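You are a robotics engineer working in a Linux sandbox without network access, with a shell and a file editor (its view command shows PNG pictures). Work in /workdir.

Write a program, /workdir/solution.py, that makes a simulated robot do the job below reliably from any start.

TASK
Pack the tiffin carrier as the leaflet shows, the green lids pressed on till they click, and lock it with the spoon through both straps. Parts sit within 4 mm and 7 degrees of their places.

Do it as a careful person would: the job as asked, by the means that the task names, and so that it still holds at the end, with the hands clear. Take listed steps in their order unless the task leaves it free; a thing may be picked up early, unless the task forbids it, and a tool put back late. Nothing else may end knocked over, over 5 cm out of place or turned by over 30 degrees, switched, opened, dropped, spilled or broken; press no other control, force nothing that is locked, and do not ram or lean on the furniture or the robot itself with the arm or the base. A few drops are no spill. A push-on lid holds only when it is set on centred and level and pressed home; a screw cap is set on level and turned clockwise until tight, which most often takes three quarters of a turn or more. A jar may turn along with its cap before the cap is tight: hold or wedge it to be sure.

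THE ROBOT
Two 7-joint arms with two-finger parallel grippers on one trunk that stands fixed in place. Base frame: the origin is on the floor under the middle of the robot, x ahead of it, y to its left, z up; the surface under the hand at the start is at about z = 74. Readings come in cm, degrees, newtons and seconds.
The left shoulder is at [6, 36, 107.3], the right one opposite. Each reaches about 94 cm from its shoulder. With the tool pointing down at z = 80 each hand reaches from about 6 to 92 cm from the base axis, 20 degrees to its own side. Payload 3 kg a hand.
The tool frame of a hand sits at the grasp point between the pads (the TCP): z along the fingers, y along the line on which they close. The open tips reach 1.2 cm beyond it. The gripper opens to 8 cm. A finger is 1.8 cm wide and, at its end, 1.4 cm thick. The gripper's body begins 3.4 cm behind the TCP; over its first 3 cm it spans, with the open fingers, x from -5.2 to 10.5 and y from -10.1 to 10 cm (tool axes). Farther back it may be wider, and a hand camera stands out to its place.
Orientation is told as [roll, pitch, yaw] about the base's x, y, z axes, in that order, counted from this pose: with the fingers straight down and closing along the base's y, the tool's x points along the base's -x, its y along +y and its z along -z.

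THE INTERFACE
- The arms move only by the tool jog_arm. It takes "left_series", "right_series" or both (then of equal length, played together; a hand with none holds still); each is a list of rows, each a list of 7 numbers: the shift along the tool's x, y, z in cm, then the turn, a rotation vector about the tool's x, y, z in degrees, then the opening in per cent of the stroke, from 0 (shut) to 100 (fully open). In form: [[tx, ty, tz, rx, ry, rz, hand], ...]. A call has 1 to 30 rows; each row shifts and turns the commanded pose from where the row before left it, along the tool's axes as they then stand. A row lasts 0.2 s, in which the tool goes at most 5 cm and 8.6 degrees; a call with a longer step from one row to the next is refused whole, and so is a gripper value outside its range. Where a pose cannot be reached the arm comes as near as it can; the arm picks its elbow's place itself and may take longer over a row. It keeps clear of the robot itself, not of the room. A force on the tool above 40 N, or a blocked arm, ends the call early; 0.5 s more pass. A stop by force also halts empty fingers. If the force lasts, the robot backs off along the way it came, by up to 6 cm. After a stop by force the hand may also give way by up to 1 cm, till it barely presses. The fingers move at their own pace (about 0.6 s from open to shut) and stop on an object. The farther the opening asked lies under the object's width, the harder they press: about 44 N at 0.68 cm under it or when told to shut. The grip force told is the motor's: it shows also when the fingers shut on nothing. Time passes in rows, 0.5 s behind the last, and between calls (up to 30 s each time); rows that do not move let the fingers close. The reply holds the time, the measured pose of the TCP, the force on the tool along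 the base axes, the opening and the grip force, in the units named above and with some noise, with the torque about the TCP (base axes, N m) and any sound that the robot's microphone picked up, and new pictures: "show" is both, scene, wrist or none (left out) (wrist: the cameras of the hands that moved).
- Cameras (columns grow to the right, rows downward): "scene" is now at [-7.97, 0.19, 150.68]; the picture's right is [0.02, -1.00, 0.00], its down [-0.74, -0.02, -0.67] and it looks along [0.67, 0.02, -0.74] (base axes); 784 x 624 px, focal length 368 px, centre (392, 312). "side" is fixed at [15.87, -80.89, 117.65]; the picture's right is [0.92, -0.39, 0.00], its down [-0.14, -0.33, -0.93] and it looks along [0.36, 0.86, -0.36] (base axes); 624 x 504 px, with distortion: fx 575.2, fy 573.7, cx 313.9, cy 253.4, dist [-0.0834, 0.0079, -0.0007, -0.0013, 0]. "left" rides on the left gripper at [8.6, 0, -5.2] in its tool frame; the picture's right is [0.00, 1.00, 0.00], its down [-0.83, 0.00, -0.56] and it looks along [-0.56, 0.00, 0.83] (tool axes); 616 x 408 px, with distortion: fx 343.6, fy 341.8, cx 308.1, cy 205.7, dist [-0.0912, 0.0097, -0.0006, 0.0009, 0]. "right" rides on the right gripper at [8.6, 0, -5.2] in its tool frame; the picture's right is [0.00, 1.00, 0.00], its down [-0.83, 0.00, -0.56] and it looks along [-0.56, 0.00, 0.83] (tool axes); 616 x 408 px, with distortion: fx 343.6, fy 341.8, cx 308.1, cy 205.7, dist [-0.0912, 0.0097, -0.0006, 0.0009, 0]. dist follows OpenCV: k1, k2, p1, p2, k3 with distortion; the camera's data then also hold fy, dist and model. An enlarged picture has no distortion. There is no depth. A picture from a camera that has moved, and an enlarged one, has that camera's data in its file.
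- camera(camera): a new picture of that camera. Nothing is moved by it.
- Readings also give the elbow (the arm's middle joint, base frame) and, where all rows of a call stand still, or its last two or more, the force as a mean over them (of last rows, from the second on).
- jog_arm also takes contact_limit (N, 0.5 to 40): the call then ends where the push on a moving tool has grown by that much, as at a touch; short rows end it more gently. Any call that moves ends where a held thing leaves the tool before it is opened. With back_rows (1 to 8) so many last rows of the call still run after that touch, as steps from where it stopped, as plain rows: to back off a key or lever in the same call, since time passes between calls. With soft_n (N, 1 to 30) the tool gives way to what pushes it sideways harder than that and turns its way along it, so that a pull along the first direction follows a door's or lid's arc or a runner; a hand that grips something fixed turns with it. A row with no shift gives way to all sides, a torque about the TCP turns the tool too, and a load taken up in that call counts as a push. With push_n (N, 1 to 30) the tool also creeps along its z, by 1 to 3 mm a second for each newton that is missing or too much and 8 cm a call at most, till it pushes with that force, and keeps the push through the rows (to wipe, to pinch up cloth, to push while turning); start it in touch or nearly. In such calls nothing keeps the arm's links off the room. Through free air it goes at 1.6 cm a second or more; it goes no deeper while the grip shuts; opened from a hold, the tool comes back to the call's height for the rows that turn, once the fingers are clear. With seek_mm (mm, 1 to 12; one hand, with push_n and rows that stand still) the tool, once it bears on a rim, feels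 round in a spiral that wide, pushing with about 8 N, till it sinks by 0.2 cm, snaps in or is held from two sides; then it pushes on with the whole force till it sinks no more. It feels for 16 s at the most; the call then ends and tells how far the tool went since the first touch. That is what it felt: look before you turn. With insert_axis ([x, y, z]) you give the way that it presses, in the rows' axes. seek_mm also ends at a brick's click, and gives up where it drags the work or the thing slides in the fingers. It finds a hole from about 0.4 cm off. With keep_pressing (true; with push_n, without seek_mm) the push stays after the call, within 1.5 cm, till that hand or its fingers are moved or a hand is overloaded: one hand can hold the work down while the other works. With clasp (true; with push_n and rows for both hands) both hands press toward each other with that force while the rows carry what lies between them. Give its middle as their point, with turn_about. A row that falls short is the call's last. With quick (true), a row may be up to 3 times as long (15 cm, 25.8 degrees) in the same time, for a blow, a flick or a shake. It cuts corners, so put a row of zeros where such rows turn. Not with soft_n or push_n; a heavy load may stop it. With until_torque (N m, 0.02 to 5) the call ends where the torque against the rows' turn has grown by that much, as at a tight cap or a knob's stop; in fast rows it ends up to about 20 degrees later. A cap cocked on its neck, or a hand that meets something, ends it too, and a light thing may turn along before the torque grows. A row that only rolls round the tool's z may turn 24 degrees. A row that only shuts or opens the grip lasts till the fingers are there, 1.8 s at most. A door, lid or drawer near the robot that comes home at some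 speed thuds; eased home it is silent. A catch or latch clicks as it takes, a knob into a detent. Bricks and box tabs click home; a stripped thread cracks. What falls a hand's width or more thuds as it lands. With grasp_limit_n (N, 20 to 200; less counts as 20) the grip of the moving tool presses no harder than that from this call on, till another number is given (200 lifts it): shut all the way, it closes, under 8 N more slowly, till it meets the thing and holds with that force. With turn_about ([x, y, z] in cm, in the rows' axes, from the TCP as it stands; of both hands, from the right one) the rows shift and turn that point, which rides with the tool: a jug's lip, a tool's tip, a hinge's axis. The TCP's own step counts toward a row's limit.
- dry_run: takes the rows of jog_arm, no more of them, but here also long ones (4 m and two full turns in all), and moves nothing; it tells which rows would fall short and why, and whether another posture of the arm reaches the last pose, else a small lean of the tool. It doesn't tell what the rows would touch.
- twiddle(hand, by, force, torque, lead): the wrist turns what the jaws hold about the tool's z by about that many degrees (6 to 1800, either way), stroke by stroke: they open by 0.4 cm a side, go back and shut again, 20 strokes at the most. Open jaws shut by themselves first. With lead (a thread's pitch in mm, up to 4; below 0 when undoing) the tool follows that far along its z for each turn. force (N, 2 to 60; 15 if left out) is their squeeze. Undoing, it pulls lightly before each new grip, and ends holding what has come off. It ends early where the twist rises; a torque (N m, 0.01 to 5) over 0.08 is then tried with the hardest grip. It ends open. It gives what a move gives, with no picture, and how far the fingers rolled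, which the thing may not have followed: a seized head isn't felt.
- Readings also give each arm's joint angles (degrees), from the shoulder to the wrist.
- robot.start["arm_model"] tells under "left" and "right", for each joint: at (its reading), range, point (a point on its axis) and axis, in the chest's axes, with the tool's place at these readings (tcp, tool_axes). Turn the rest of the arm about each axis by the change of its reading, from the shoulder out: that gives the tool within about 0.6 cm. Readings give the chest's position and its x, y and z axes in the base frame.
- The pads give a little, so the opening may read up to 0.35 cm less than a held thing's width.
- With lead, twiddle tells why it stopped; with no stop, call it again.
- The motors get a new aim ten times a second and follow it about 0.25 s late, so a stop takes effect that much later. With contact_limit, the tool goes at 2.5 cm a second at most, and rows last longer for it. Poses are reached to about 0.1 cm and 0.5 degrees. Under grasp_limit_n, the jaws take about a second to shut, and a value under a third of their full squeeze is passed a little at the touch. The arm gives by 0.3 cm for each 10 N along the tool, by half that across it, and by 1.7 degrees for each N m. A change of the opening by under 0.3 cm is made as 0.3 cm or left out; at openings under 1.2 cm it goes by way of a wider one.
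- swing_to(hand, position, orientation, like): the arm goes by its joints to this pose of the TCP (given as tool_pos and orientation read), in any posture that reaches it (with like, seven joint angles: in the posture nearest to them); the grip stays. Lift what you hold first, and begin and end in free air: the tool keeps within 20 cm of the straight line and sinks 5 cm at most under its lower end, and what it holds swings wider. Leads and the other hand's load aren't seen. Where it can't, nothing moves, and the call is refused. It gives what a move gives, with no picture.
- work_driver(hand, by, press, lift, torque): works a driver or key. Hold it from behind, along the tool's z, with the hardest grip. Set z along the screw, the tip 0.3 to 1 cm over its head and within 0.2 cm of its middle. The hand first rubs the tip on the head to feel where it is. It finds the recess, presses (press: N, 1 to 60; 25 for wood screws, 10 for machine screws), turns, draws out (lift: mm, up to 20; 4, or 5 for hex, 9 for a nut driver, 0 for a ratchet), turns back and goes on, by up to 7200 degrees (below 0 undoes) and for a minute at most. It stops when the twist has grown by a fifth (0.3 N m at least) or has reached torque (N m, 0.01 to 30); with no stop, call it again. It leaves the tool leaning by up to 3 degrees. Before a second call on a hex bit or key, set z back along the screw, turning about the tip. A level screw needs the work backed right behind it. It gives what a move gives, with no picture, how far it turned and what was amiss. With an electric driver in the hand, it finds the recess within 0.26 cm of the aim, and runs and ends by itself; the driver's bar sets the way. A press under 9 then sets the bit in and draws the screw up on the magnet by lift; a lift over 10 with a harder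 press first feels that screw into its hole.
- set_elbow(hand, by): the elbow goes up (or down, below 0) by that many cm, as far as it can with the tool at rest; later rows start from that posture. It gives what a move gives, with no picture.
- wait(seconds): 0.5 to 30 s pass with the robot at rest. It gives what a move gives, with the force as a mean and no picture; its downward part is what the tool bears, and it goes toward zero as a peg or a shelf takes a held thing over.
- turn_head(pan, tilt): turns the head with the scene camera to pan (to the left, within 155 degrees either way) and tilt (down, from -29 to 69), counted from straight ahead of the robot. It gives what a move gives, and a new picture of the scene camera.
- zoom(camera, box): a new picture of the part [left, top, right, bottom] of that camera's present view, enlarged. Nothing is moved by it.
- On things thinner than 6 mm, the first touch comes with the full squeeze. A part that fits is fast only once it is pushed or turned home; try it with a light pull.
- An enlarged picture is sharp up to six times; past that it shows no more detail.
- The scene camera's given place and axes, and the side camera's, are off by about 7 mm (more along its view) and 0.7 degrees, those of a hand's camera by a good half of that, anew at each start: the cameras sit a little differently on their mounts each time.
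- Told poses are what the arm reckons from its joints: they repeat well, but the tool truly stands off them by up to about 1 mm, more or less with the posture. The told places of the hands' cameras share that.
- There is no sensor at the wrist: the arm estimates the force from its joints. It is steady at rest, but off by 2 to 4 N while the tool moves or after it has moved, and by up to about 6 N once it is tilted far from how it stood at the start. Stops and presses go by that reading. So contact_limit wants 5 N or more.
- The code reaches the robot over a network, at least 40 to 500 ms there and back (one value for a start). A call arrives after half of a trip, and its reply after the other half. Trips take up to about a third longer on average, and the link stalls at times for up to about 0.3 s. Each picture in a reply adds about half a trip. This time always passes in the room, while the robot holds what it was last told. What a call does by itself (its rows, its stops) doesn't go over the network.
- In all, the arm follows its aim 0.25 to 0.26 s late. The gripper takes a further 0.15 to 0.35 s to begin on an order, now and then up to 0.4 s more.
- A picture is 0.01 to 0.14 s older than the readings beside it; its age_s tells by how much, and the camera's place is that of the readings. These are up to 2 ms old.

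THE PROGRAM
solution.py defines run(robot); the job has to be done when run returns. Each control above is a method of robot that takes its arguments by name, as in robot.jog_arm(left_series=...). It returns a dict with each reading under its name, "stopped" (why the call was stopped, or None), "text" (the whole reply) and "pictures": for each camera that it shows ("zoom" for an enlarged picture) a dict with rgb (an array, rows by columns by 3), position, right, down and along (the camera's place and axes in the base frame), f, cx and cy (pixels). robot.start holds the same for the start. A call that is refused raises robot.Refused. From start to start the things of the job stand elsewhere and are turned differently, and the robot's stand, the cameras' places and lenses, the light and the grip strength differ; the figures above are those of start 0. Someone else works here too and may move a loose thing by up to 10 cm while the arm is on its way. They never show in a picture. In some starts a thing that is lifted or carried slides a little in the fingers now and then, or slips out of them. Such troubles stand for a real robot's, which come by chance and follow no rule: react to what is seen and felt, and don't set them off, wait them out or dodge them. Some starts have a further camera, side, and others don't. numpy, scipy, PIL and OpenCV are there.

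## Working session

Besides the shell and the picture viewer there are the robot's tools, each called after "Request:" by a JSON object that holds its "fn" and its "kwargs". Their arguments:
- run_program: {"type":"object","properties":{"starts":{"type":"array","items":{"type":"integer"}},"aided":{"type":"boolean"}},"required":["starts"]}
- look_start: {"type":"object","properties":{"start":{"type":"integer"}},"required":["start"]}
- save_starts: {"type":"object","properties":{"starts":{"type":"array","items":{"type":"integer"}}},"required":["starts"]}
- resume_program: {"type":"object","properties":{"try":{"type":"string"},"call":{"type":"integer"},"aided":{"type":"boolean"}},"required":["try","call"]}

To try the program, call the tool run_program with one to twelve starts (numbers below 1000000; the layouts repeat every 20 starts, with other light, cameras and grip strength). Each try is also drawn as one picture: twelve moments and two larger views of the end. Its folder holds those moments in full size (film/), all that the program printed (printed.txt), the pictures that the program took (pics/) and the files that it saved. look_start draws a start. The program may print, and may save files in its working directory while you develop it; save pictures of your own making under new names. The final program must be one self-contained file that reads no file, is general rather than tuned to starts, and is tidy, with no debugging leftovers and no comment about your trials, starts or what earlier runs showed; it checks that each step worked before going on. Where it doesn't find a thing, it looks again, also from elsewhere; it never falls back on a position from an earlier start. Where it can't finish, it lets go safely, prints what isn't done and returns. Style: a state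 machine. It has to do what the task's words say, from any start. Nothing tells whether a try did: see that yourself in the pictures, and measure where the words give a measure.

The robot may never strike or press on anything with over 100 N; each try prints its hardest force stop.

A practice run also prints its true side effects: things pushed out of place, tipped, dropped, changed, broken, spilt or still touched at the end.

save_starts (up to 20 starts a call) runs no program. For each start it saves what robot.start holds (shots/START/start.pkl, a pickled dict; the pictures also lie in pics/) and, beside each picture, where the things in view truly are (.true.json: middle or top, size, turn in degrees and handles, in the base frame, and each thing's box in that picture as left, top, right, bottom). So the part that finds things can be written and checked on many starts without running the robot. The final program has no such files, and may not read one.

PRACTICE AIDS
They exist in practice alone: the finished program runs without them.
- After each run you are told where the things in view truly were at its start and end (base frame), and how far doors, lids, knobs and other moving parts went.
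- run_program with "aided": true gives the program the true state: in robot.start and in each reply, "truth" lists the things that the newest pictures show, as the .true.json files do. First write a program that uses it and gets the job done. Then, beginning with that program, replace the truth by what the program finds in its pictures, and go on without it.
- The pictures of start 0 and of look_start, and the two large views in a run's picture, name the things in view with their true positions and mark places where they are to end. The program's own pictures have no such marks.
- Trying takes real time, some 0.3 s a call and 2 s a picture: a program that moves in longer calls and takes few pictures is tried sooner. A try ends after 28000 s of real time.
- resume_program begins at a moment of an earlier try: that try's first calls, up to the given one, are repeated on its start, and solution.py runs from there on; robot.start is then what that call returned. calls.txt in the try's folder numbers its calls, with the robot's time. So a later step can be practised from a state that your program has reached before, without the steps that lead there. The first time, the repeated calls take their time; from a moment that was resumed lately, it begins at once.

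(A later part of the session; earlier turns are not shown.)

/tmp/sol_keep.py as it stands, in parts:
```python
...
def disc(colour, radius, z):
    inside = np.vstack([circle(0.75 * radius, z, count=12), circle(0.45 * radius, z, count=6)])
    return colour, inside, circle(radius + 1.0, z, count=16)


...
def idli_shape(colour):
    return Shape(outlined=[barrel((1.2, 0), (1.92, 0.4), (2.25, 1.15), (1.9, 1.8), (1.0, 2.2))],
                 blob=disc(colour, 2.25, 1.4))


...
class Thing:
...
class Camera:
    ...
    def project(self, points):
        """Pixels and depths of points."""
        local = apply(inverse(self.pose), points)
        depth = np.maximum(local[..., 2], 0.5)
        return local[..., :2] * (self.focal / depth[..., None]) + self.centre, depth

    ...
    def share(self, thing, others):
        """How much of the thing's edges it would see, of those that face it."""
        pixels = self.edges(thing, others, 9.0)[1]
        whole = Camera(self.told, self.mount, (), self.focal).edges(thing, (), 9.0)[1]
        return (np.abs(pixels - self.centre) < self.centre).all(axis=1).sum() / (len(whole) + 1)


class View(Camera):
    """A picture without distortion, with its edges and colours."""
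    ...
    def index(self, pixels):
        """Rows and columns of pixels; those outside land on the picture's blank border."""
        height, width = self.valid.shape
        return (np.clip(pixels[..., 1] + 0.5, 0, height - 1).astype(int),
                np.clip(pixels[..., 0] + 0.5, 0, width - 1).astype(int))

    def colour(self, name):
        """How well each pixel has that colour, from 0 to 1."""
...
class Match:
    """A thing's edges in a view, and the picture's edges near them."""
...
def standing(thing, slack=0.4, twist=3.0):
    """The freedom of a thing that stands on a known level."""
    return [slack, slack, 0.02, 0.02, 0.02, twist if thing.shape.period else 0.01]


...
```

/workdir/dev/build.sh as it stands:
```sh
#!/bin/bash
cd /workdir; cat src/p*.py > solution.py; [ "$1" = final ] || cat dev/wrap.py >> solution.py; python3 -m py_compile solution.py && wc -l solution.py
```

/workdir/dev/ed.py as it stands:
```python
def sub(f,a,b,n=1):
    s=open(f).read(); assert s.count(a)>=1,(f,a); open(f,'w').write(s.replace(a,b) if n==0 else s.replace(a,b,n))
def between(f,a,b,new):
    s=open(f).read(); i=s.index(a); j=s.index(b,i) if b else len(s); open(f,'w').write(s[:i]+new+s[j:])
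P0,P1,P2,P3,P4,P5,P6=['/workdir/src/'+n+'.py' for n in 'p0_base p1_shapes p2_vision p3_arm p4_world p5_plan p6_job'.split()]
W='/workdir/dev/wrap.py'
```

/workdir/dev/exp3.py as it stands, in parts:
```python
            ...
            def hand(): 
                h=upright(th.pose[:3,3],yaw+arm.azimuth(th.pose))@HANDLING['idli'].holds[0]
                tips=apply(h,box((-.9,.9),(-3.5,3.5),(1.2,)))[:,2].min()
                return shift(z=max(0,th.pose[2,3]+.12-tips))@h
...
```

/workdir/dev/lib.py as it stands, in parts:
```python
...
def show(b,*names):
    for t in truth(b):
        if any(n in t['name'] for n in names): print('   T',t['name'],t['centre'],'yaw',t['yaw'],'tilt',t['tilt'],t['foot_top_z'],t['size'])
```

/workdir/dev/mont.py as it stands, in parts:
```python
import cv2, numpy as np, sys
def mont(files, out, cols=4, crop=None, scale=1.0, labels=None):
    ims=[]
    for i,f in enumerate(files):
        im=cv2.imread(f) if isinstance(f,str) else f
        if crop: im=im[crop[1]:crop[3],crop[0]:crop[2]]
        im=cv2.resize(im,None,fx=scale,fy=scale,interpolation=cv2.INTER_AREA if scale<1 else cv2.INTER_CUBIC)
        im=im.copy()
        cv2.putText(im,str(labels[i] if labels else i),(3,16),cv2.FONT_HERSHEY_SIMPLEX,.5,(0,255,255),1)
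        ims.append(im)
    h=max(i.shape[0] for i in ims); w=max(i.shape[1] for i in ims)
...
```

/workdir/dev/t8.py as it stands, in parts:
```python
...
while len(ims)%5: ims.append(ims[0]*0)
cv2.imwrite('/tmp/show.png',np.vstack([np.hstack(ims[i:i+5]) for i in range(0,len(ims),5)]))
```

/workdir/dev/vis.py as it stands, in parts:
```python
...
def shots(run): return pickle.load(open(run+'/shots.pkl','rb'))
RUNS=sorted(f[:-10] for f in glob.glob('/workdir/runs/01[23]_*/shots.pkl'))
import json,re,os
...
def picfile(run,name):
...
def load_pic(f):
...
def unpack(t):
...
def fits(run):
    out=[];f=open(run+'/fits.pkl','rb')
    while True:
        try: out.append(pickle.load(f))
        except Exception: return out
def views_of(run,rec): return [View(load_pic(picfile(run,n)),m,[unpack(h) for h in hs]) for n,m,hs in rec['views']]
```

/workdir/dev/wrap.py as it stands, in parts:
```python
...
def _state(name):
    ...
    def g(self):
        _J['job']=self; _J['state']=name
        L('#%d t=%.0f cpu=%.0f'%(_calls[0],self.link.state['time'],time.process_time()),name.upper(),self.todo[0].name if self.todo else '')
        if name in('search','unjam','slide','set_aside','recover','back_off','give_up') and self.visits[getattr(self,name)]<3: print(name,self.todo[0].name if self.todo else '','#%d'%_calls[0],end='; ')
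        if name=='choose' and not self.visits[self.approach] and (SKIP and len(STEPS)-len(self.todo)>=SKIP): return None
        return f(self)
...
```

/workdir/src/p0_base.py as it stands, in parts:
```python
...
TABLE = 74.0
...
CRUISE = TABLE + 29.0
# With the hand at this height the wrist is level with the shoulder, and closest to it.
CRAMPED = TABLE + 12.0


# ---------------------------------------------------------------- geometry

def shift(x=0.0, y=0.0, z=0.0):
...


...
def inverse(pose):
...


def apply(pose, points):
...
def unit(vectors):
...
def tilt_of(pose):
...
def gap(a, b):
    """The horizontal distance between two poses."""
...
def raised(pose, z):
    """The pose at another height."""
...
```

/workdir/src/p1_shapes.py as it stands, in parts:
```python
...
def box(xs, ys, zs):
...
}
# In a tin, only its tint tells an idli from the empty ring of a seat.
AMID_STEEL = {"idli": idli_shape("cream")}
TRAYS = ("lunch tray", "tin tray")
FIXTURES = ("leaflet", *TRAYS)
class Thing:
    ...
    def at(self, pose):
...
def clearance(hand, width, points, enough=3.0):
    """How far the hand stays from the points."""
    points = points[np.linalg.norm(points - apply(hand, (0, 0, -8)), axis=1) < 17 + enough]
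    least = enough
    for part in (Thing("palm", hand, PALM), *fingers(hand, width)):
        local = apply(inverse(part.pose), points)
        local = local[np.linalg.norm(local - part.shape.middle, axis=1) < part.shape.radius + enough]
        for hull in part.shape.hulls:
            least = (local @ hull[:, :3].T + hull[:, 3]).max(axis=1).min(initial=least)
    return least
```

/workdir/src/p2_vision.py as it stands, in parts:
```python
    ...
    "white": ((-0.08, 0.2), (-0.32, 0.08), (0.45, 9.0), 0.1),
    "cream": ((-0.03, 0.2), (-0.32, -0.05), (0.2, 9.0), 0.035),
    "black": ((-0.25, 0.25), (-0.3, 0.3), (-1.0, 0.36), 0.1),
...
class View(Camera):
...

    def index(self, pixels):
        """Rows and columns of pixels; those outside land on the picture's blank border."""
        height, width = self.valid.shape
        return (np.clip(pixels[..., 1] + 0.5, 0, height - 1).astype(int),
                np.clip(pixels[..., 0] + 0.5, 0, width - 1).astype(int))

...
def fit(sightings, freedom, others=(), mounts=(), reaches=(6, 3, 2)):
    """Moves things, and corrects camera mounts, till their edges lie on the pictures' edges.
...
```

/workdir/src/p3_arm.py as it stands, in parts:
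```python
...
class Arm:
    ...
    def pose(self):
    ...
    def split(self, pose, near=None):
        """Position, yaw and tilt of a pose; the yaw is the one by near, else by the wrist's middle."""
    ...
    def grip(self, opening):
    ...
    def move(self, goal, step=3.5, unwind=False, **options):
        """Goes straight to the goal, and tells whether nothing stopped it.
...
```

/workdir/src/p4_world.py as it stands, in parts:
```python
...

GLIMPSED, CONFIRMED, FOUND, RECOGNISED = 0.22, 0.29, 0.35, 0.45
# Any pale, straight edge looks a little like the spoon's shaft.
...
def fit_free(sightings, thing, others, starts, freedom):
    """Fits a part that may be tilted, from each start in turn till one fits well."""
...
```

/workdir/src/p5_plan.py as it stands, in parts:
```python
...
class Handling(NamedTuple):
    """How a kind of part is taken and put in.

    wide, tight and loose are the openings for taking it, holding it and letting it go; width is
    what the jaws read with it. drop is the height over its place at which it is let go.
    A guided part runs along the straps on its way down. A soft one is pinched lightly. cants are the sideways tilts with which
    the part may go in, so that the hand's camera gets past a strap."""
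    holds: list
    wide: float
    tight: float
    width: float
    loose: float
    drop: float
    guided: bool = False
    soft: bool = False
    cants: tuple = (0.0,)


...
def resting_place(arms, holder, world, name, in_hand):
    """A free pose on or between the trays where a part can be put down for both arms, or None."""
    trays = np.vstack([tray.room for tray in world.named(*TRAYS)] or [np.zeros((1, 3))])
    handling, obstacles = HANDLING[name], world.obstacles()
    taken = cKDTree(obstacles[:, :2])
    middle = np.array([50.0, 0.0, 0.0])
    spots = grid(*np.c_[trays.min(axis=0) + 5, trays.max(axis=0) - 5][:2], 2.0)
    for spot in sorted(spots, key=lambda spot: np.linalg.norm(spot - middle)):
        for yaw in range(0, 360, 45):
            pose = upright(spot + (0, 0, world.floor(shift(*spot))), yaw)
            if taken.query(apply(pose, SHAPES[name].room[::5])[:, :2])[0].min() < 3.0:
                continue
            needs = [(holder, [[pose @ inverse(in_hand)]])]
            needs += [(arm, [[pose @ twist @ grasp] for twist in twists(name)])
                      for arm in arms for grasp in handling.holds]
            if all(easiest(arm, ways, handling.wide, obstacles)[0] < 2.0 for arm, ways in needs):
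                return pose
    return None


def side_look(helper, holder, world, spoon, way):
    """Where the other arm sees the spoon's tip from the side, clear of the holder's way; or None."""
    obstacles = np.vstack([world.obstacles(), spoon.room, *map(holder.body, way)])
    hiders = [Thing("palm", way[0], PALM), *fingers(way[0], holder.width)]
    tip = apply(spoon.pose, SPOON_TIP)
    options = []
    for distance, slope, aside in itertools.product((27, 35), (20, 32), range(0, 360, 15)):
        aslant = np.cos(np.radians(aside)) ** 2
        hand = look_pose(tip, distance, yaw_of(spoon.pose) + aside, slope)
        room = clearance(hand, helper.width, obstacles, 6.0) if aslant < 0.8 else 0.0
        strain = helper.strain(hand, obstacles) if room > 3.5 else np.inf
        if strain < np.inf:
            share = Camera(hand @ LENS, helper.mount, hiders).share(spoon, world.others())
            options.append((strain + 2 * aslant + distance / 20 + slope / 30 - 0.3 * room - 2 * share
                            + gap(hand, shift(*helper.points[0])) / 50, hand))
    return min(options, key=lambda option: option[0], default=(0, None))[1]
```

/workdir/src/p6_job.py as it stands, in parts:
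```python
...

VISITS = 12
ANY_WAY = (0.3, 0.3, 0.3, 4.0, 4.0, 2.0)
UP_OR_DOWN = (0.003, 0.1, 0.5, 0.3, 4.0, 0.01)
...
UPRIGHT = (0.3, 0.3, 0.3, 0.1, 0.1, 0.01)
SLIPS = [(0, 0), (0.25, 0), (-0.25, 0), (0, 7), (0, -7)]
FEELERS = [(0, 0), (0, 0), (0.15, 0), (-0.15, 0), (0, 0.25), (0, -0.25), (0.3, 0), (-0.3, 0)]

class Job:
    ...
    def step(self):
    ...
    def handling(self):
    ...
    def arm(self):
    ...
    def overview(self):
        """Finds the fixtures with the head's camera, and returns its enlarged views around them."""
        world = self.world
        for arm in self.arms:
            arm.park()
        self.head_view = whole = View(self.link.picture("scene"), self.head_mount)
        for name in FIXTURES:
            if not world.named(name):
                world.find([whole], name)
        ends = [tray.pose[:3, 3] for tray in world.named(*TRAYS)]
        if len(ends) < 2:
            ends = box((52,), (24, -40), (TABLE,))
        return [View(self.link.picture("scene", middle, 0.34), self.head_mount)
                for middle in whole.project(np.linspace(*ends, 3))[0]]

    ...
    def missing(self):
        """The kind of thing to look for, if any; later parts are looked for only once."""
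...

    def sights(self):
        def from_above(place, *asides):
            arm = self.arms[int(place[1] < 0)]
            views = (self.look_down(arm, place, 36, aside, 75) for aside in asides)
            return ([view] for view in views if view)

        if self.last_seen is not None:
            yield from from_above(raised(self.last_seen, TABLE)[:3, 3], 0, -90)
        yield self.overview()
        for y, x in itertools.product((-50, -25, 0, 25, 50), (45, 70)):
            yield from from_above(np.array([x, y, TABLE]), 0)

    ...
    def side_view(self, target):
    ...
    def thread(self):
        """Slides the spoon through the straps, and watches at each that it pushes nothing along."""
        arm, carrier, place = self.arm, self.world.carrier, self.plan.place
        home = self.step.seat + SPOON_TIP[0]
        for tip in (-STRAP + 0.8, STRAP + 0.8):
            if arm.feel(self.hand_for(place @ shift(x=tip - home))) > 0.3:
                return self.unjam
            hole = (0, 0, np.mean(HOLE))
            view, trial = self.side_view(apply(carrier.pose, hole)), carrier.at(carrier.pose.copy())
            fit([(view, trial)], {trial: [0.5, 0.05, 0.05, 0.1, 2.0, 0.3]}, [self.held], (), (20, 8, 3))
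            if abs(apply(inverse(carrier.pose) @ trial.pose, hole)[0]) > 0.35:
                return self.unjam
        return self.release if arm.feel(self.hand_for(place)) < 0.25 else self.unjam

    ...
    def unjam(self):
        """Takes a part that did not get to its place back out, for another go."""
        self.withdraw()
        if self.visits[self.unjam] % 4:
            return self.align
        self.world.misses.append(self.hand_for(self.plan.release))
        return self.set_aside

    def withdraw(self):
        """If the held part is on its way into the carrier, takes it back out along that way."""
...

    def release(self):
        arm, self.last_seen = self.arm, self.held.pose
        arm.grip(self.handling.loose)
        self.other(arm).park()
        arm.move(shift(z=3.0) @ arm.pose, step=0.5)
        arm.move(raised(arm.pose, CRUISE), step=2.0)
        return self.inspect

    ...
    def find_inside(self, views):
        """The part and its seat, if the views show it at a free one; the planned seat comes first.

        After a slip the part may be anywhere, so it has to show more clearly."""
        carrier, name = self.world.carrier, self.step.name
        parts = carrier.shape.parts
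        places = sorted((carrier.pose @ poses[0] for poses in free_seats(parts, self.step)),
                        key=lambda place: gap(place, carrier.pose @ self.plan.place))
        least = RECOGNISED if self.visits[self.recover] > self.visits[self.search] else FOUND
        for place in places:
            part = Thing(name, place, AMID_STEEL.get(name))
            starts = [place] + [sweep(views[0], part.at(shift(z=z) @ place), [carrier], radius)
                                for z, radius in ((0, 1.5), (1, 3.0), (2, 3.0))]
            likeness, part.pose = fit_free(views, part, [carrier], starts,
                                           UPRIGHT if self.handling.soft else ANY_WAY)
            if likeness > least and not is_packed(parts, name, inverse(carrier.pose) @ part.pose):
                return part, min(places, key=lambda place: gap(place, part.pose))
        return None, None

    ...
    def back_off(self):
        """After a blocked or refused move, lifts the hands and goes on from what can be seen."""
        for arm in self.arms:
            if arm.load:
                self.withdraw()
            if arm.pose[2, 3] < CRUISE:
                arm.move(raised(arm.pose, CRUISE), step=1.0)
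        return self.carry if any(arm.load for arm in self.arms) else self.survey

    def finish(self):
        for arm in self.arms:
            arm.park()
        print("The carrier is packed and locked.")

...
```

```bash
cd /workdir && cat > dev/t14.py <<'E'
from vis import *
rows=[]
for run in sys.argv[1:]:
    run='/workdir/runs/'+run; row=[]
    for r in [r for r in fits(run) if r['tag']=='free' and r['state']=='inspect' and r['thing'][0]=='idli'][:2]:
        for v in views_of(run,r):
            t=Thing('idli',r['thing'][1],AMID_STEEL['idli']); others=[unpack(o) for o in r['others']]
            m=Match(v,t,others,3); pts=apply(t.pose,t.shape.blob[1]); ix=v.index(v.project(pts)[0]); c=v.rgb[ix]+.03
            print(run[-7:],'q%.2f L%.2f n%d'%(m.quality,m.likeness,m.count),'cream %.2f'%v.colour('cream')[ix].mean(),'r/g %.3f b/g %.3f g %.2f'%(np.median(np.log(c[:,0]/c[:,1])),np.median(np.log(c[:,2]/c[:,1])),np.median(c[:,1])))
            p=v.project(t.pose[:3,3])[0].astype(int); im=np.uint8(np.clip(v.rgb*200,0,255))[:,:,::-1]
            row.append(cv2.resize(cv2.getRectSubPix(np.ascontiguousarray(im),(150,150),tuple(map(float,p))),(300,300),interpolation=cv2.INTER_CUBIC))
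    rows.append(np.hstack(row))
cv2.imwrite('/tmp/show.png',np.vstack(rows))
E
cd dev && python3 t14.py 030_start52 030_start63 030_start54
```

```text
start52 q0.71 L0.64 n61 cream 0.83 r/g 0.010 b/g -0.044 g 0.72
start52 q0.77 L0.64 n61 cream 0.71 r/g 0.009 b/g -0.039 g 0.80
start52 q0.52 L0.28 n61 cream 0.23 r/g -0.012 b/g -0.022 g 0.55
start52 q0.74 L0.31 n61 cream 0.03 r/g -0.010 b/g -0.010 g 0.77
start63 q0.63 L0.47 n63 cream 0.58 r/g 0.006 b/g -0.037 g 0.74
start63 q0.57 L0.42 n60 cream 0.55 r/g -0.010 b/g -0.033 g 0.87
start63 q0.54 L0.25 n64 cream 0.11 r/g -0.013 b/g -0.008 g 0.64
start63 q0.63 L0.56 n58 cream 0.83 r/g 0.012 b/g -0.044 g 0.86
start54 q0.46 L0.45 n60 cream 0.97 r/g 0.028 b/g -0.064 g 0.54
start54 q0.49 L0.47 n60 cream 0.93 r/g 0.019 b/g -0.065 g 0.56
start54 q0.66 L0.64 n61 cream 0.94 r/g 0.016 b/g -0.051 g 0.74
start54 q0.56 L0.53 n61 cream 0.91 r/g 0.003 b/g -0.056 g 0.73
```

View /tmp/show.png

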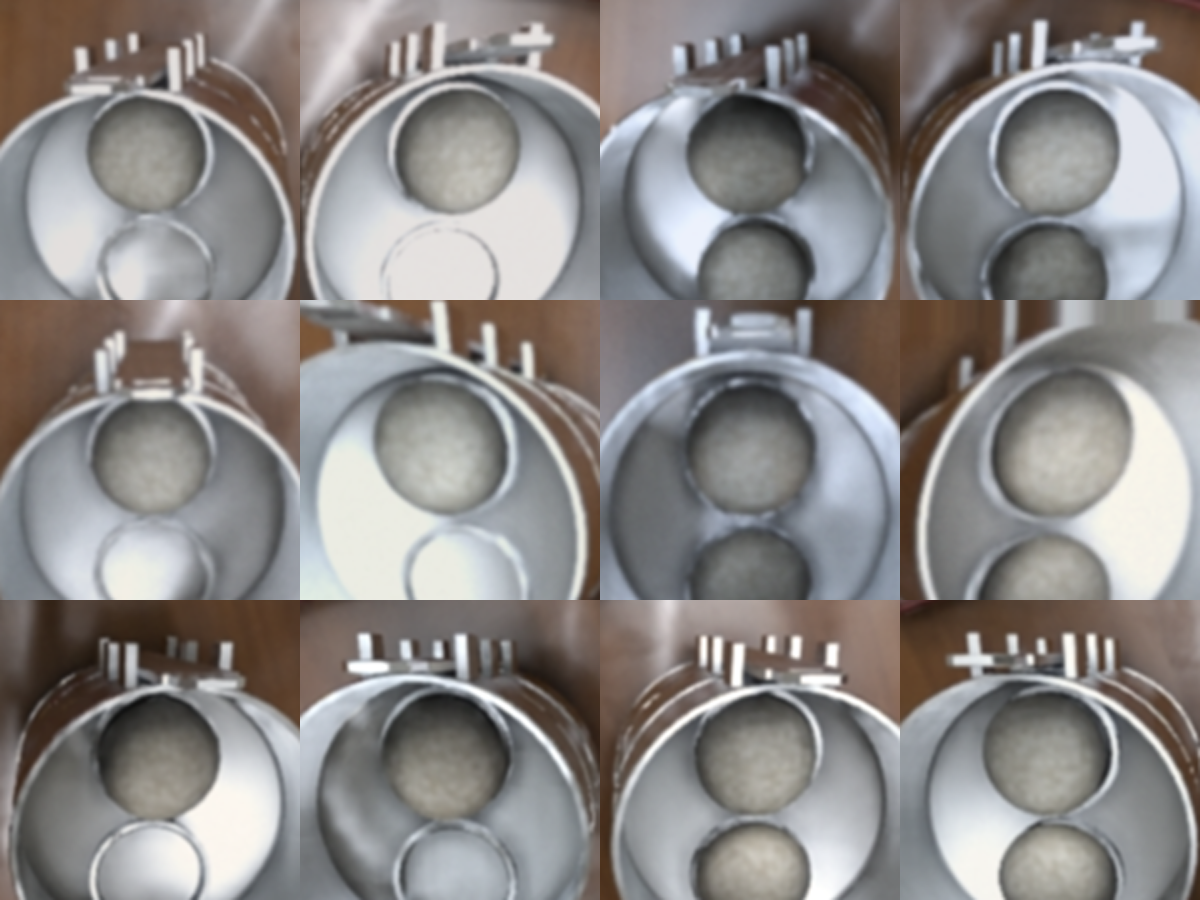

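```bash
cd /workdir && cat > dev/t15.py <<'E'
from vis import *
A=[];B=[]
for run in sorted(glob.glob('/workdir/runs/02[469]_start*')+glob.glob('/workdir/runs/030_start*')):
    if not os.path.exists(run+'/fits.pkl'): continue
    for k,r in enumerate([r for r in fits(run) if r['tag']=='free' and r['state']=='inspect' and r['thing'][0]=='idli'][:2]):
        c=unpack(r['others'][0]); t=Thing('idli',r['thing'][1],AMID_STEEL['idli'])
        loc=inverse(c.pose)@t.pose; e=t.at(c.pose@shift(-loc[0,3],-loc[1,3],loc[2,3]))
        steel=apply(c.pose,box((-2,-1,0,1,2),(-4.6,-4,-3.4,3.4,4,4.6),(10.2,12,13.5)))
        for v in views_of(run,r):
            def col(p): 
                q=v.rgb[v.index(v.project(p)[0])]+.03; return np.log(q[:,[0,2]]/q[:,1:2])
            ref=np.median(col(steel),axis=0)
            a=np.median(col(apply(t.pose,t.shape.blob[1])),axis=0); A.append([*a,*(a-ref)])
            if k==0 and v.share(e,[c])>.6: b=np.median(col(apply(e.pose,e.shape.blob[1])),axis=0); B.append([*b,*(b-ref)])
np.set_printoptions(precision=3,suppress=True)
for n,X in(('idli',A),('empty',B)):
    X=np.array(X); X=np.c_[X,X[:,1]-X[:,0],X[:,3]-X[:,2]]; print(n,len(X),'r b | rel r, rel b | b-r, rel b-r'); print(np.percentile(X,[0,3,25,50,75,97,100],axis=0))
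E
cd dev && timeout 560 python3 t15.py
```

```text
idli 142 r b | rel r, rel b | b-r, rel b-r
[[-0.018 -0.125 -0.015 -0.103 -0.169 -0.149]
 [-0.01  -0.105  0.012 -0.098 -0.137 -0.145]
 [ 0.012 -0.08   0.028 -0.08  -0.107 -0.115]
 [ 0.021 -0.067  0.032 -0.073 -0.088 -0.106]
 [ 0.027 -0.055  0.038 -0.068 -0.069 -0.096]
 [ 0.041 -0.023  0.048 -0.043 -0.013 -0.062]
 [ 0.046 -0.008  0.053 -0.04   0.006 -0.025]]
empty 72 r b | rel r, rel b | b-r, rel b-r
[[-0.039 -0.034 -0.017 -0.04  -0.036 -0.069]
 [-0.033 -0.028 -0.012 -0.035 -0.03  -0.057]
 [-0.015 -0.004 -0.005 -0.008  0.002 -0.008]
 [-0.008  0.004 -0.001  0.003  0.012  0.004]
 [-0.003  0.016  0.002  0.01   0.027  0.013]
 [ 0.011  0.032  0.026  0.031  0.058  0.042]
 [ 0.014  0.043  0.033  0.043  0.082  0.05 ]]
```

```bash
cd /workdir && cat > /tmp/e.py <<'E'
from ed import *
sub(P2,'''    def index(self, pixels):''','''    def make_grey(self, points):
        """Balances the colours anew, so that most of these points come out grey."""
        tint = np.median(unit(self.rgb[self.index(self.project(points)[0])]), axis=0)
        self.rgb = self.rgb * (tint.mean() / tint)
        self.cache = {}

    def index(self, pixels):''')
sub(P2,'"cream": ((-0.03, 0.2), (-0.32, -0.05), (0.2, 9.0), 0.035)','"cream": ((-0.01, 0.2), (-0.32, -0.055), (0.2, 9.0), 0.035)')
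sub(P1,'''# In a tin, only its tint tells an idli from the empty ring of a seat.
AMID_STEEL = {"idli": idli_shape("cream")}
''','''# In a tin, only its tint against the bare steel tells an idli from the empty ring of a seat.
AMID_STEEL = {"idli": idli_shape("cream")}
BARE_STEEL = box((-2, -1, 0, 1, 2), (-4.6, -4.0, -3.4, 3.4, 4.0, 4.6), (0.6, 2.4, 3.9))
''')
sub(P6,'''        least = RECOGNISED if''','''        for view in views if name in AMID_STEEL else ():
            top = [part for part in parts if part.name == self.step.base][-1]
            view.make_grey(apply(carrier.pose @ top.pose, BARE_STEEL))
        least = RECOGNISED if''')
E
PYTHONPATH=dev python3 /tmp/e.py && dev/build.sh && cat > dev/t16.py <<'E'
from vis import *
A=[];B=[]
for run in sorted(glob.glob('/workdir/runs/026_start*')+glob.glob('/workdir/runs/030_start*')):
    for k,r in enumerate([r for r in fits(run) if r['tag']=='free' and r['state']=='inspect' and r['thing'][0]=='idli'][:2]):
        c=unpack(r['others'][0]); t=Thing('idli',r['thing'][1],AMID_STEEL['idli']); vs=views_of(run,r)
        top=[p for p in c.shape.parts if p.name=='empty tin'][-1]
        for v in vs: v.make_grey(apply(c.pose@top.pose,BARE_STEEL))
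        A.append(fit_free(vs,t,[c],[r['start']],UPRIGHT)[0])
        loc=inverse(c.pose)@t.pose; e=t.at(c.pose@shift(-loc[0,3],-loc[1,3],10.2))
        if k==0: B.append(fit_free(vs,e,[c],[e.pose],UPRIGHT)[0])
print(np.sort(A).round(2)); print(np.sort(B).round(2))
E
cd dev && timeout 500 python3 t16.py
```

```text
2069 solution.py
[0.44 0.54 0.54 0.54 0.55 0.55 0.56 0.57 0.58 0.59 0.59 0.59 0.6  0.6
 0.6  0.6  0.61 0.61 0.61 0.61 0.62 0.62 0.64 0.65 0.66 0.66 0.67 0.67
 0.68 0.68 0.68 0.68 0.69 0.69 0.69 0.69 0.7  0.7  0.71 0.71 0.71 0.71
 0.73 0.73 0.73 0.74 0.74]
[0.24 0.24 0.25 0.25 0.25 0.25 0.25 0.26 0.27 0.27 0.27 0.28 0.28 0.29
 0.29 0.29 0.3  0.3  0.31 0.32 0.32 0.32 0.4  0.41]
```

```bash
cd /workdir && cat > dev/t17.py <<'E'
from vis import *
out={}
for run in sorted(glob.glob('/workdir/runs/026_start*')+glob.glob('/workdir/runs/030_start*')):
    n=int(run.split('start')[1])%20
    R=fits(run); lf=[unpack(o) for o in R[0]['others'] if o[0]=='leaflet'][0]
    P=apply(lf.pose,[(-21,4.4,26.5),(21,4.4,26.5),(21,-9.65,0),(-21,-9.65,0)])
    best=None
    for name in ('p14S','p15S','p16S','p2S','p3S','p4S'):
        p=load_pic(picfile(run,name)); v=View(p,np.eye(4)); px=v.project(P)[0]
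        M=cv2.getPerspectiveTransform(np.float32(px),np.float32([(0,0),(350,0),(350,250),(0,250)]))
        cover=cv2.warpPerspective(np.uint8(v.valid),M,(350,250)).mean()
        if best is None or cover>best[0]+.01: best=cover,cv2.warpPerspective(np.uint8(np.clip(v.rgb*230,0,255))[:,:,::-1].copy(),M,(350,250))
    out[n]=cv2.putText(best[1].copy(),str(n),(300,30),0,.9,(0,0,255),2)
ims=[out[k] for k in sorted(out)]
cv2.imwrite('/tmp/leaf.png',np.vstack([np.hstack(ims[i:i+4]) for i in range(0,20,4)])); print(len(ims))
E
cd dev && python3 t17.py
```

```text
20
```

View /tmp/leaf.png

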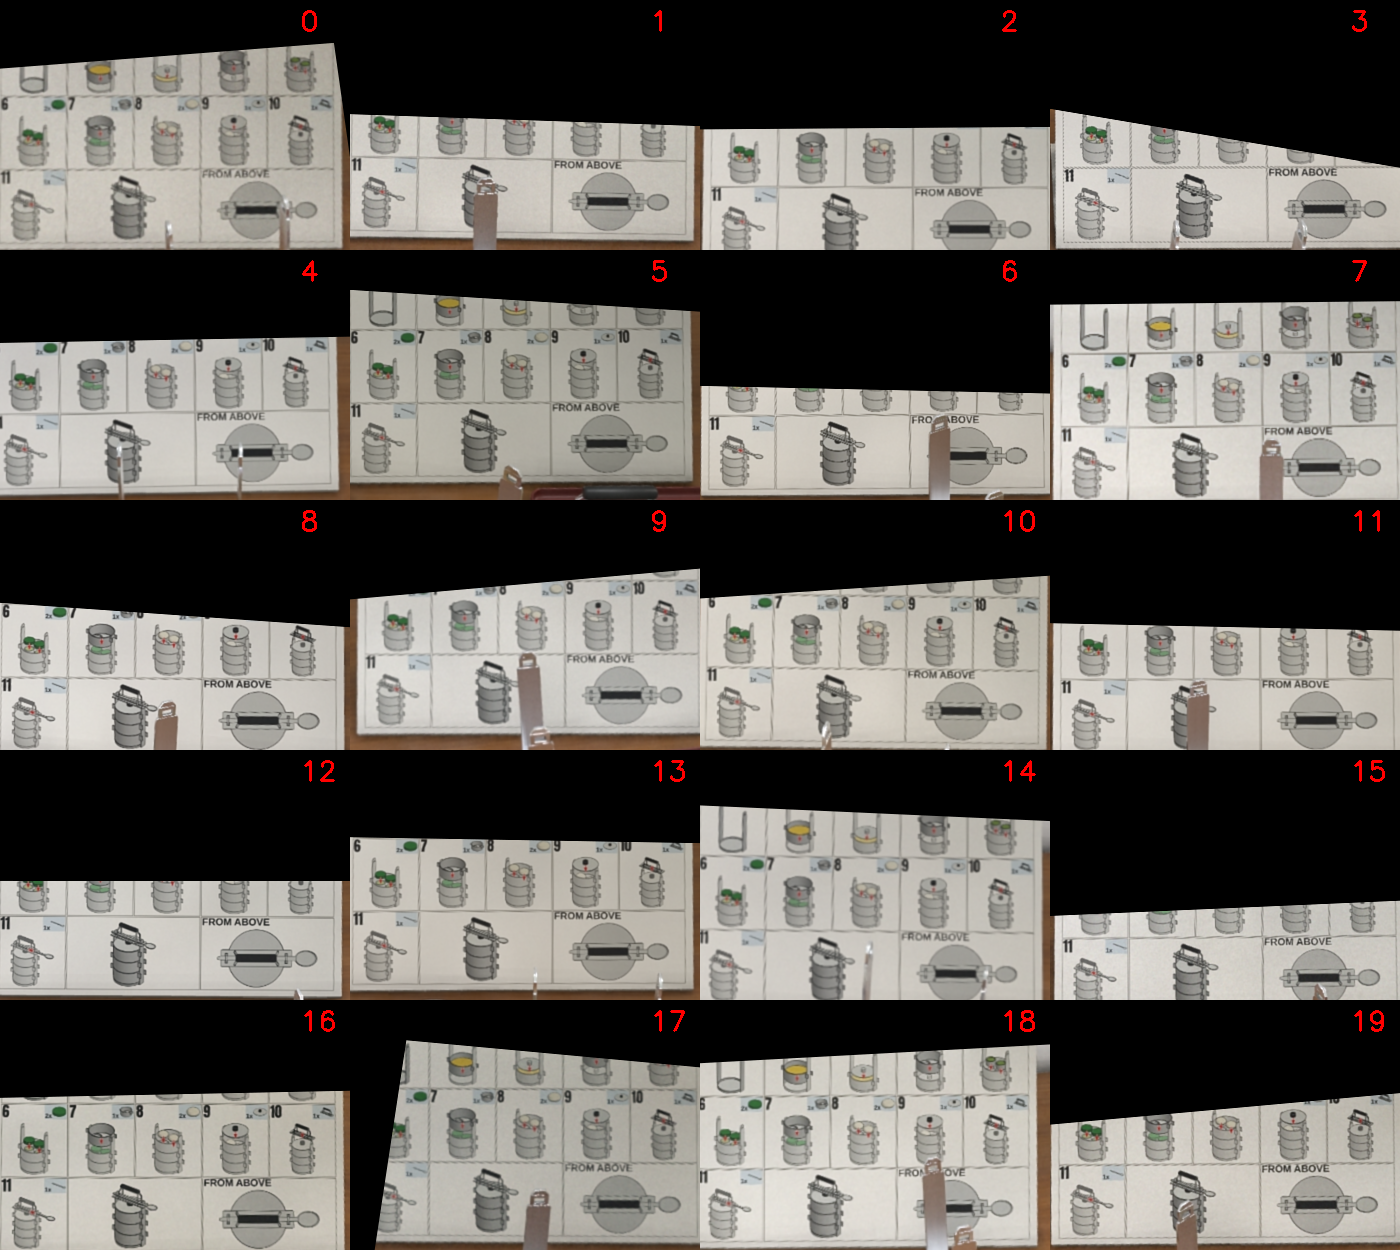

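```bash
cd /workdir && dev/build.sh final && awk 'length>100{print FILENAME":"FNR": "length": "$0}' src/*.py; python3 - <<'E'
import ast,re
s=open('/workdir/solution.py').read(); t=ast.parse(s)
names=set()
for n in ast.walk(t):
    if isinstance(n,(ast.FunctionDef,ast.ClassDef)): names.add(n.name)
    if isinstance(n,ast.Name) and isinstance(n.ctx,ast.Store): names.add(n.id)
    if isinstance(n,ast.Attribute) and isinstance(n.ctx,ast.Store): names.add(n.attr)
    if isinstance(n,ast.alias): names.add(n.asname or n.name)
print([n for n in names if len(re.findall(r'\b%s\b'%n,s))<2])
for f in ast.walk(t):
    if isinstance(f,ast.FunctionDef):
        st={n.id for n in ast.walk(f) if isinstance(n,ast.Name) and isinstance(n.ctx,ast.Store)}|{a.arg for a in f.args.args}
        ld={n.id for n in ast.walk(f) if isinstance(n,ast.Name) and isinstance(n.ctx,ast.Load)}
        if st-ld-{'_','self'}: print(f.name,st-ld-{'_','self'})
E
grep -n "#" src/*.py | grep -v "# ----"
```

```text
1955 solution.py
src/p1_shapes.py:220: 102:                          blob=disc("steel", 4.95, 0.3), spots=[("steel", circle(0.3, 1.2, count=4))]),
src/p1_shapes.py:224: 101:                         blob=disc("steel", 5.55, 0.9), spots=[("black", circle(0.5, 1.8, count=4))]),
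src/p1_shapes.py:317: 101:         local = local[np.linalg.norm(local - part.shape.middle, axis=1) < part.shape.radius + enough]
src/p2_vision.py:124: 102:             values, match = (np.log(red / green), np.log(blue / green), green), np.float32(self.valid)
src/p2_vision.py:277: 102:     """The pose within radius of the thing's, and turned by one of yaws, that suits the edges best."""
src/p3_arm.py:91: 103:         """Position, yaw and tilt of a pose; the yaw is the one by near, else by the wrist's middle."""
src/p3_arm.py:254: 102:         """Goes on till the goal or till it is held up, gently at the end; returns what is missing."""
src/p4_world.py:97: 101:         """Looks all over the view for a thing that has been moved, and tells whether it is there."""
src/p5_plan.py:6: 101:     """The hand's pose in a part's frame that puts the tool's point `at` on the part's point `on`."""
src/p5_plan.py:17: 127:     A guided part runs along the straps on its way down. A soft one is pinched lightly. cants are the sideways tilts with which
src/p5_plan.py:38: 101:     "idli": Handling([hold((0, 0, 1.1), (0.4, 0, 0.75), 17)], 6.0, 4.43, 4.25, 4.85, 0.8, soft=True),
src/p5_plan.py:214: 101:     """Where the other arm sees the spoon's tip from the side, clear of the holder's way; or None."""
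src/p5_plan.py:226: 101:             options.append((strain + 2 * aslant + distance / 20 + slope / 30 - 0.3 * room - 2 * share
src/p6_job.py:86: 101:         """The hand camera's view of a point from over everything, or None if it cannot get there."""
src/p6_job.py:343: 102:         """Whether a look from inside the carrier, which is too close to measure it, shows a shift."""
src/p6_job.py:397: 104:             fit([(view, trial)], {trial: [0.5, 0.05, 0.05, 0.1, 2.0, 0.3]}, [self.held], (), (20, 8, 3))
src/p6_job.py:442: 102:         seated = (gap(place, part.pose) < (0.3 if name == "spoon" else 0.4) and tilt_of(part.pose) < 7
src/p6_job.py:451: 102:         fit([(view, part) for view in views], {part: standing(part, 0.3, 1.0)}, [carrier], (), (6, 3))
[]
src/p0_base.py:19:# With the hand at this height the wrist is level with the shoulder, and closest to it.
src/p1_shapes.py:234:# In a tin, only its tint against the bare steel tells an idli from the empty ring of a seat.
src/p2_vision.py:5:# Bounds of log(red / green), log(blue / green) and brightness in a white-balanced picture,
src/p2_vision.py:6:# and the margin over which the match fades out.
src/p4_world.py:6:# Any pale, straight edge looks a little like the spoon's shaft.
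src/p6_job.py:134:            # This view runs along the spoon's way, and tells little of how long that is.
```

```bash
cd /workdir && cat > /tmp/e.py <<'E'
from ed import *
sub(P1,'''blob=disc("steel", 4.95, 0.3), spots=[''','''blob=disc("steel", 4.95, 0.3),
                         spots=[''')
sub(P1,'''blob=disc("steel", 5.55, 0.9), spots=[("black"''','''blob=disc("steel", 5.55, 0.9),
                        spots=[("black"''')
sub(P1,'''        local = apply(inverse(part.pose), points)
        local = local[np.linalg.norm(local - part.shape.middle, axis=1) < part.shape.radius + enough]
        for hull in part.shape.hulls:''','''        local, shape = apply(inverse(part.pose), points), part.shape
        local = local[np.linalg.norm(local - shape.middle, axis=1) < shape.radius + enough]
        for hull in shape.hulls:''')
sub(P2,'''            values, match = (np.log(red / green), np.log(blue / green), green), np.float32(self.valid)
''','''            values = np.log(red / green), np.log(blue / green), green
            match = np.float32(self.valid)
''')
sub(P2,"The pose within radius of the thing's, and turned by one of yaws, that suits the edges best.","The pose within radius of the thing's, turned by one of yaws, that suits the edges best.")
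sub(P3,"Position, yaw and tilt of a pose; the yaw is the one by near, else by the wrist's middle.","Position, yaw and tilt of a pose; the yaw is close to near, or to the wrist's middle.")
sub(P3,"Goes on till the goal or till it is held up, gently at the end; returns what is missing.","Goes on to the goal or till it is held up, gently at the end; returns the way left.")
sub(P4,"Looks all over the view for a thing that has been moved, and tells whether it is there.","Looks all over the view for a thing that was moved, and tells whether it is there.")
sub(P5,"The hand's pose in a part's frame that puts the tool's point `at` on the part's point `on`.","The hand's pose in a part's frame, with the tool's point `at` on the part's point `on`.")
between(P5,"    A guided part runs along","    holds: list",'''    A guided part runs along the straps on its way down. A soft one is pinched lightly. cants are
    the sideways tilts with which the part may go in, so that the hand's camera gets past a strap.
    """
''')
sub(P5,"6.0, 4.43, 4.25, 4.85, 0.8, soft=True),","6.0, 4.43, 4.25, 4.85, 0.8,\n                     soft=True),")
sub(P5,"Where the other arm sees the spoon's tip from the side, clear of the holder's way; or None.","Where the helper sees the spoon's tip from the side, clear of the holder's way; or None.")
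between(P5,"            options.append((strain + 2 * aslant","    return min(options, key=lambda option: option[0], default=(0, None))",'''            sight = 2 * share - 2 * aslant - distance / 20 - slope / 30
            effort = strain - 0.3 * room + gap(hand, shift(*helper.points[0])) / 50
            options.append((effort - sight, hand))
''')
sub(P6,"The hand camera's view of a point from over everything, or None if it cannot get there.","The hand camera's view of a point from over everything, or None if out of reach.")
sub(P6,"Whether a look from inside the carrier, which is too close to measure it, shows a shift.","Whether a look from inside the carrier, too close to measure it, shows a shift.")
sub(P6,'''            view, trial = self.side_view(apply(carrier.pose, hole)), carrier.at(carrier.pose.copy())
            fit([(view, trial)], {trial: [0.5, 0.05, 0.05, 0.1, 2.0, 0.3]}, [self.held], (), (20, 8, 3))
''','''            view, trial = self.side_view(apply(carrier.pose, hole)), carrier.at(carrier.pose.copy())
            fit([(view, trial)], {trial: PUSHED}, [self.held], (), (20, 8, 3))
''')
sub(P6,"SLIPS = [","PUSHED = (0.5, 0.05, 0.05, 0.1, 2.0, 0.3)\nSLIPS = [")
sub(P6,"ANY_WAY = (","# How far a thing is likely to be off, along and about its own axes.\nANY_WAY = (")
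sub(P6,"SLIPS = [","# How a part may have slid and swung in the jaws.\nSLIPS = [")
sub(P6,"FEELERS = [","# The offsets of the aim, one for each go at a tight place.\nFEELERS = [")
sub(P6,"VISITS = 12\n","# How often a state may run for one step.\nVISITS = 12\n")
sub(P6,'''        seated = (gap(place, part.pose) < (0.3 if name == "spoon" else 0.4) and tilt_of(part.pose) < 7
                  and abs(''','''        seated = (gap(place, part.pose) < (0.3 if name == "spoon" else 0.4)
                  and tilt_of(part.pose) < 7.0
                  and abs(''')
sub(P6,'''{part: standing(part, 0.3, 1.0)}, [carrier], (), (6, 3))''','''{part: standing(part, 0.3, 1.0)}, [carrier],
            reaches=(6, 3))''')
sub(P6,"            ends = box((52,), (24, -40), (TABLE,))\n","            ends = [(WORK_MIDDLE[0], arm.points[0, 1], TABLE) for arm in self.arms]\n")
sub(P0,"CRAMPED = TABLE + 12.0\n","CRAMPED = TABLE + 12.0\n# The middle of what both hands reach with ease.\nWORK_MIDDLE = np.array([50.0, 0.0, 0.0])\n")
sub(P5,"    middle = np.array([50.0, 0.0, 0.0])\n","")
sub(P5,"np.linalg.norm(spot - middle)","np.linalg.norm(spot - WORK_MIDDLE)")
sub(P4,"GLIMPSED, CONFIRMED","# How much likeness it takes to believe a sighting.\nGLIMPSED, CONFIRMED")
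sub(P4,"FAR = (","# The distance and the turn within which a moved carrier is looked for.\nFAR = (")
# status lines
sub(P6,'''        arm.grip(self.handling.loose)
        arm.move(raised(arm.pose, max(arm.pose[2, 3], CRUISE)), step=1.5)
''','''        print(f"The {self.step.name} slipped out of the hand.")
        arm.grip(self.handling.loose)
        arm.move(raised(arm.pose, max(arm.pose[2, 3], CRUISE)), step=1.5)
''')
sub(P6,'''        self.withdraw()
        if self.visits[self.unjam] % 4:''','''        print(f"The {self.step.name} did not go home.")
        self.withdraw()
        if self.visits[self.unjam] % 4:''')
sub(P6,'''goes on from what can be seen."""
''','''goes on from what can be seen."""
        print("A move was held up.")
''')
sub(P6,'''    def release(self):
''','''    def release(self):
        """Opens the jaws a little, and draws the hand straight up."""
''')
sub(P6,'''    def finish(self):
''','''    def finish(self):
        """Clears the hands."""
''')
sub(P6,'''    def sights(self):
''','''    def sights(self):
        """Yields one set of views after another, moving the cameras only as far as needed."""
''')
sub(W,"if name in('search','unjam','slide','set_aside','recover','back_off','give_up')","if name in('search','slide','set_aside','give_up')")
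E
PYTHONPATH=dev python3 /tmp/e.py && dev/build.sh && awk 'length>100{print FILENAME":"FNR": "length": "$0}' src/*.py; sed -n 1,30p src/p0_base.py
```

```text
2091 solution.py
"""Packs the tiffin carrier in the leaflet's order and locks it with the spoon.

Lengths are in cm and angles in degrees. A pose is a 4x4 matrix. A thing's own
frame has its origin under its middle, z up and x along its straps, ears or shaft.
"""
import collections
import itertools
import operator
from typing import NamedTuple

import cv2
import numpy as np
from scipy.spatial import ConvexHull, cKDTree
from scipy.spatial.transform import Rotation

TABLE = 74.0
TRAY_FLOOR = TABLE + 0.4
CRUISE = TABLE + 29.0
# With the hand at this height the wrist is level with the shoulder, and closest to it.
CRAMPED = TABLE + 12.0
# The middle of what both hands reach with ease.
WORK_MIDDLE = np.array([50.0, 0.0, 0.0])


# ---------------------------------------------------------------- geometry

def shift(x=0.0, y=0.0, z=0.0):
    pose = np.eye(4)
    pose[:3, 3] = x, y, z
    return pose
```

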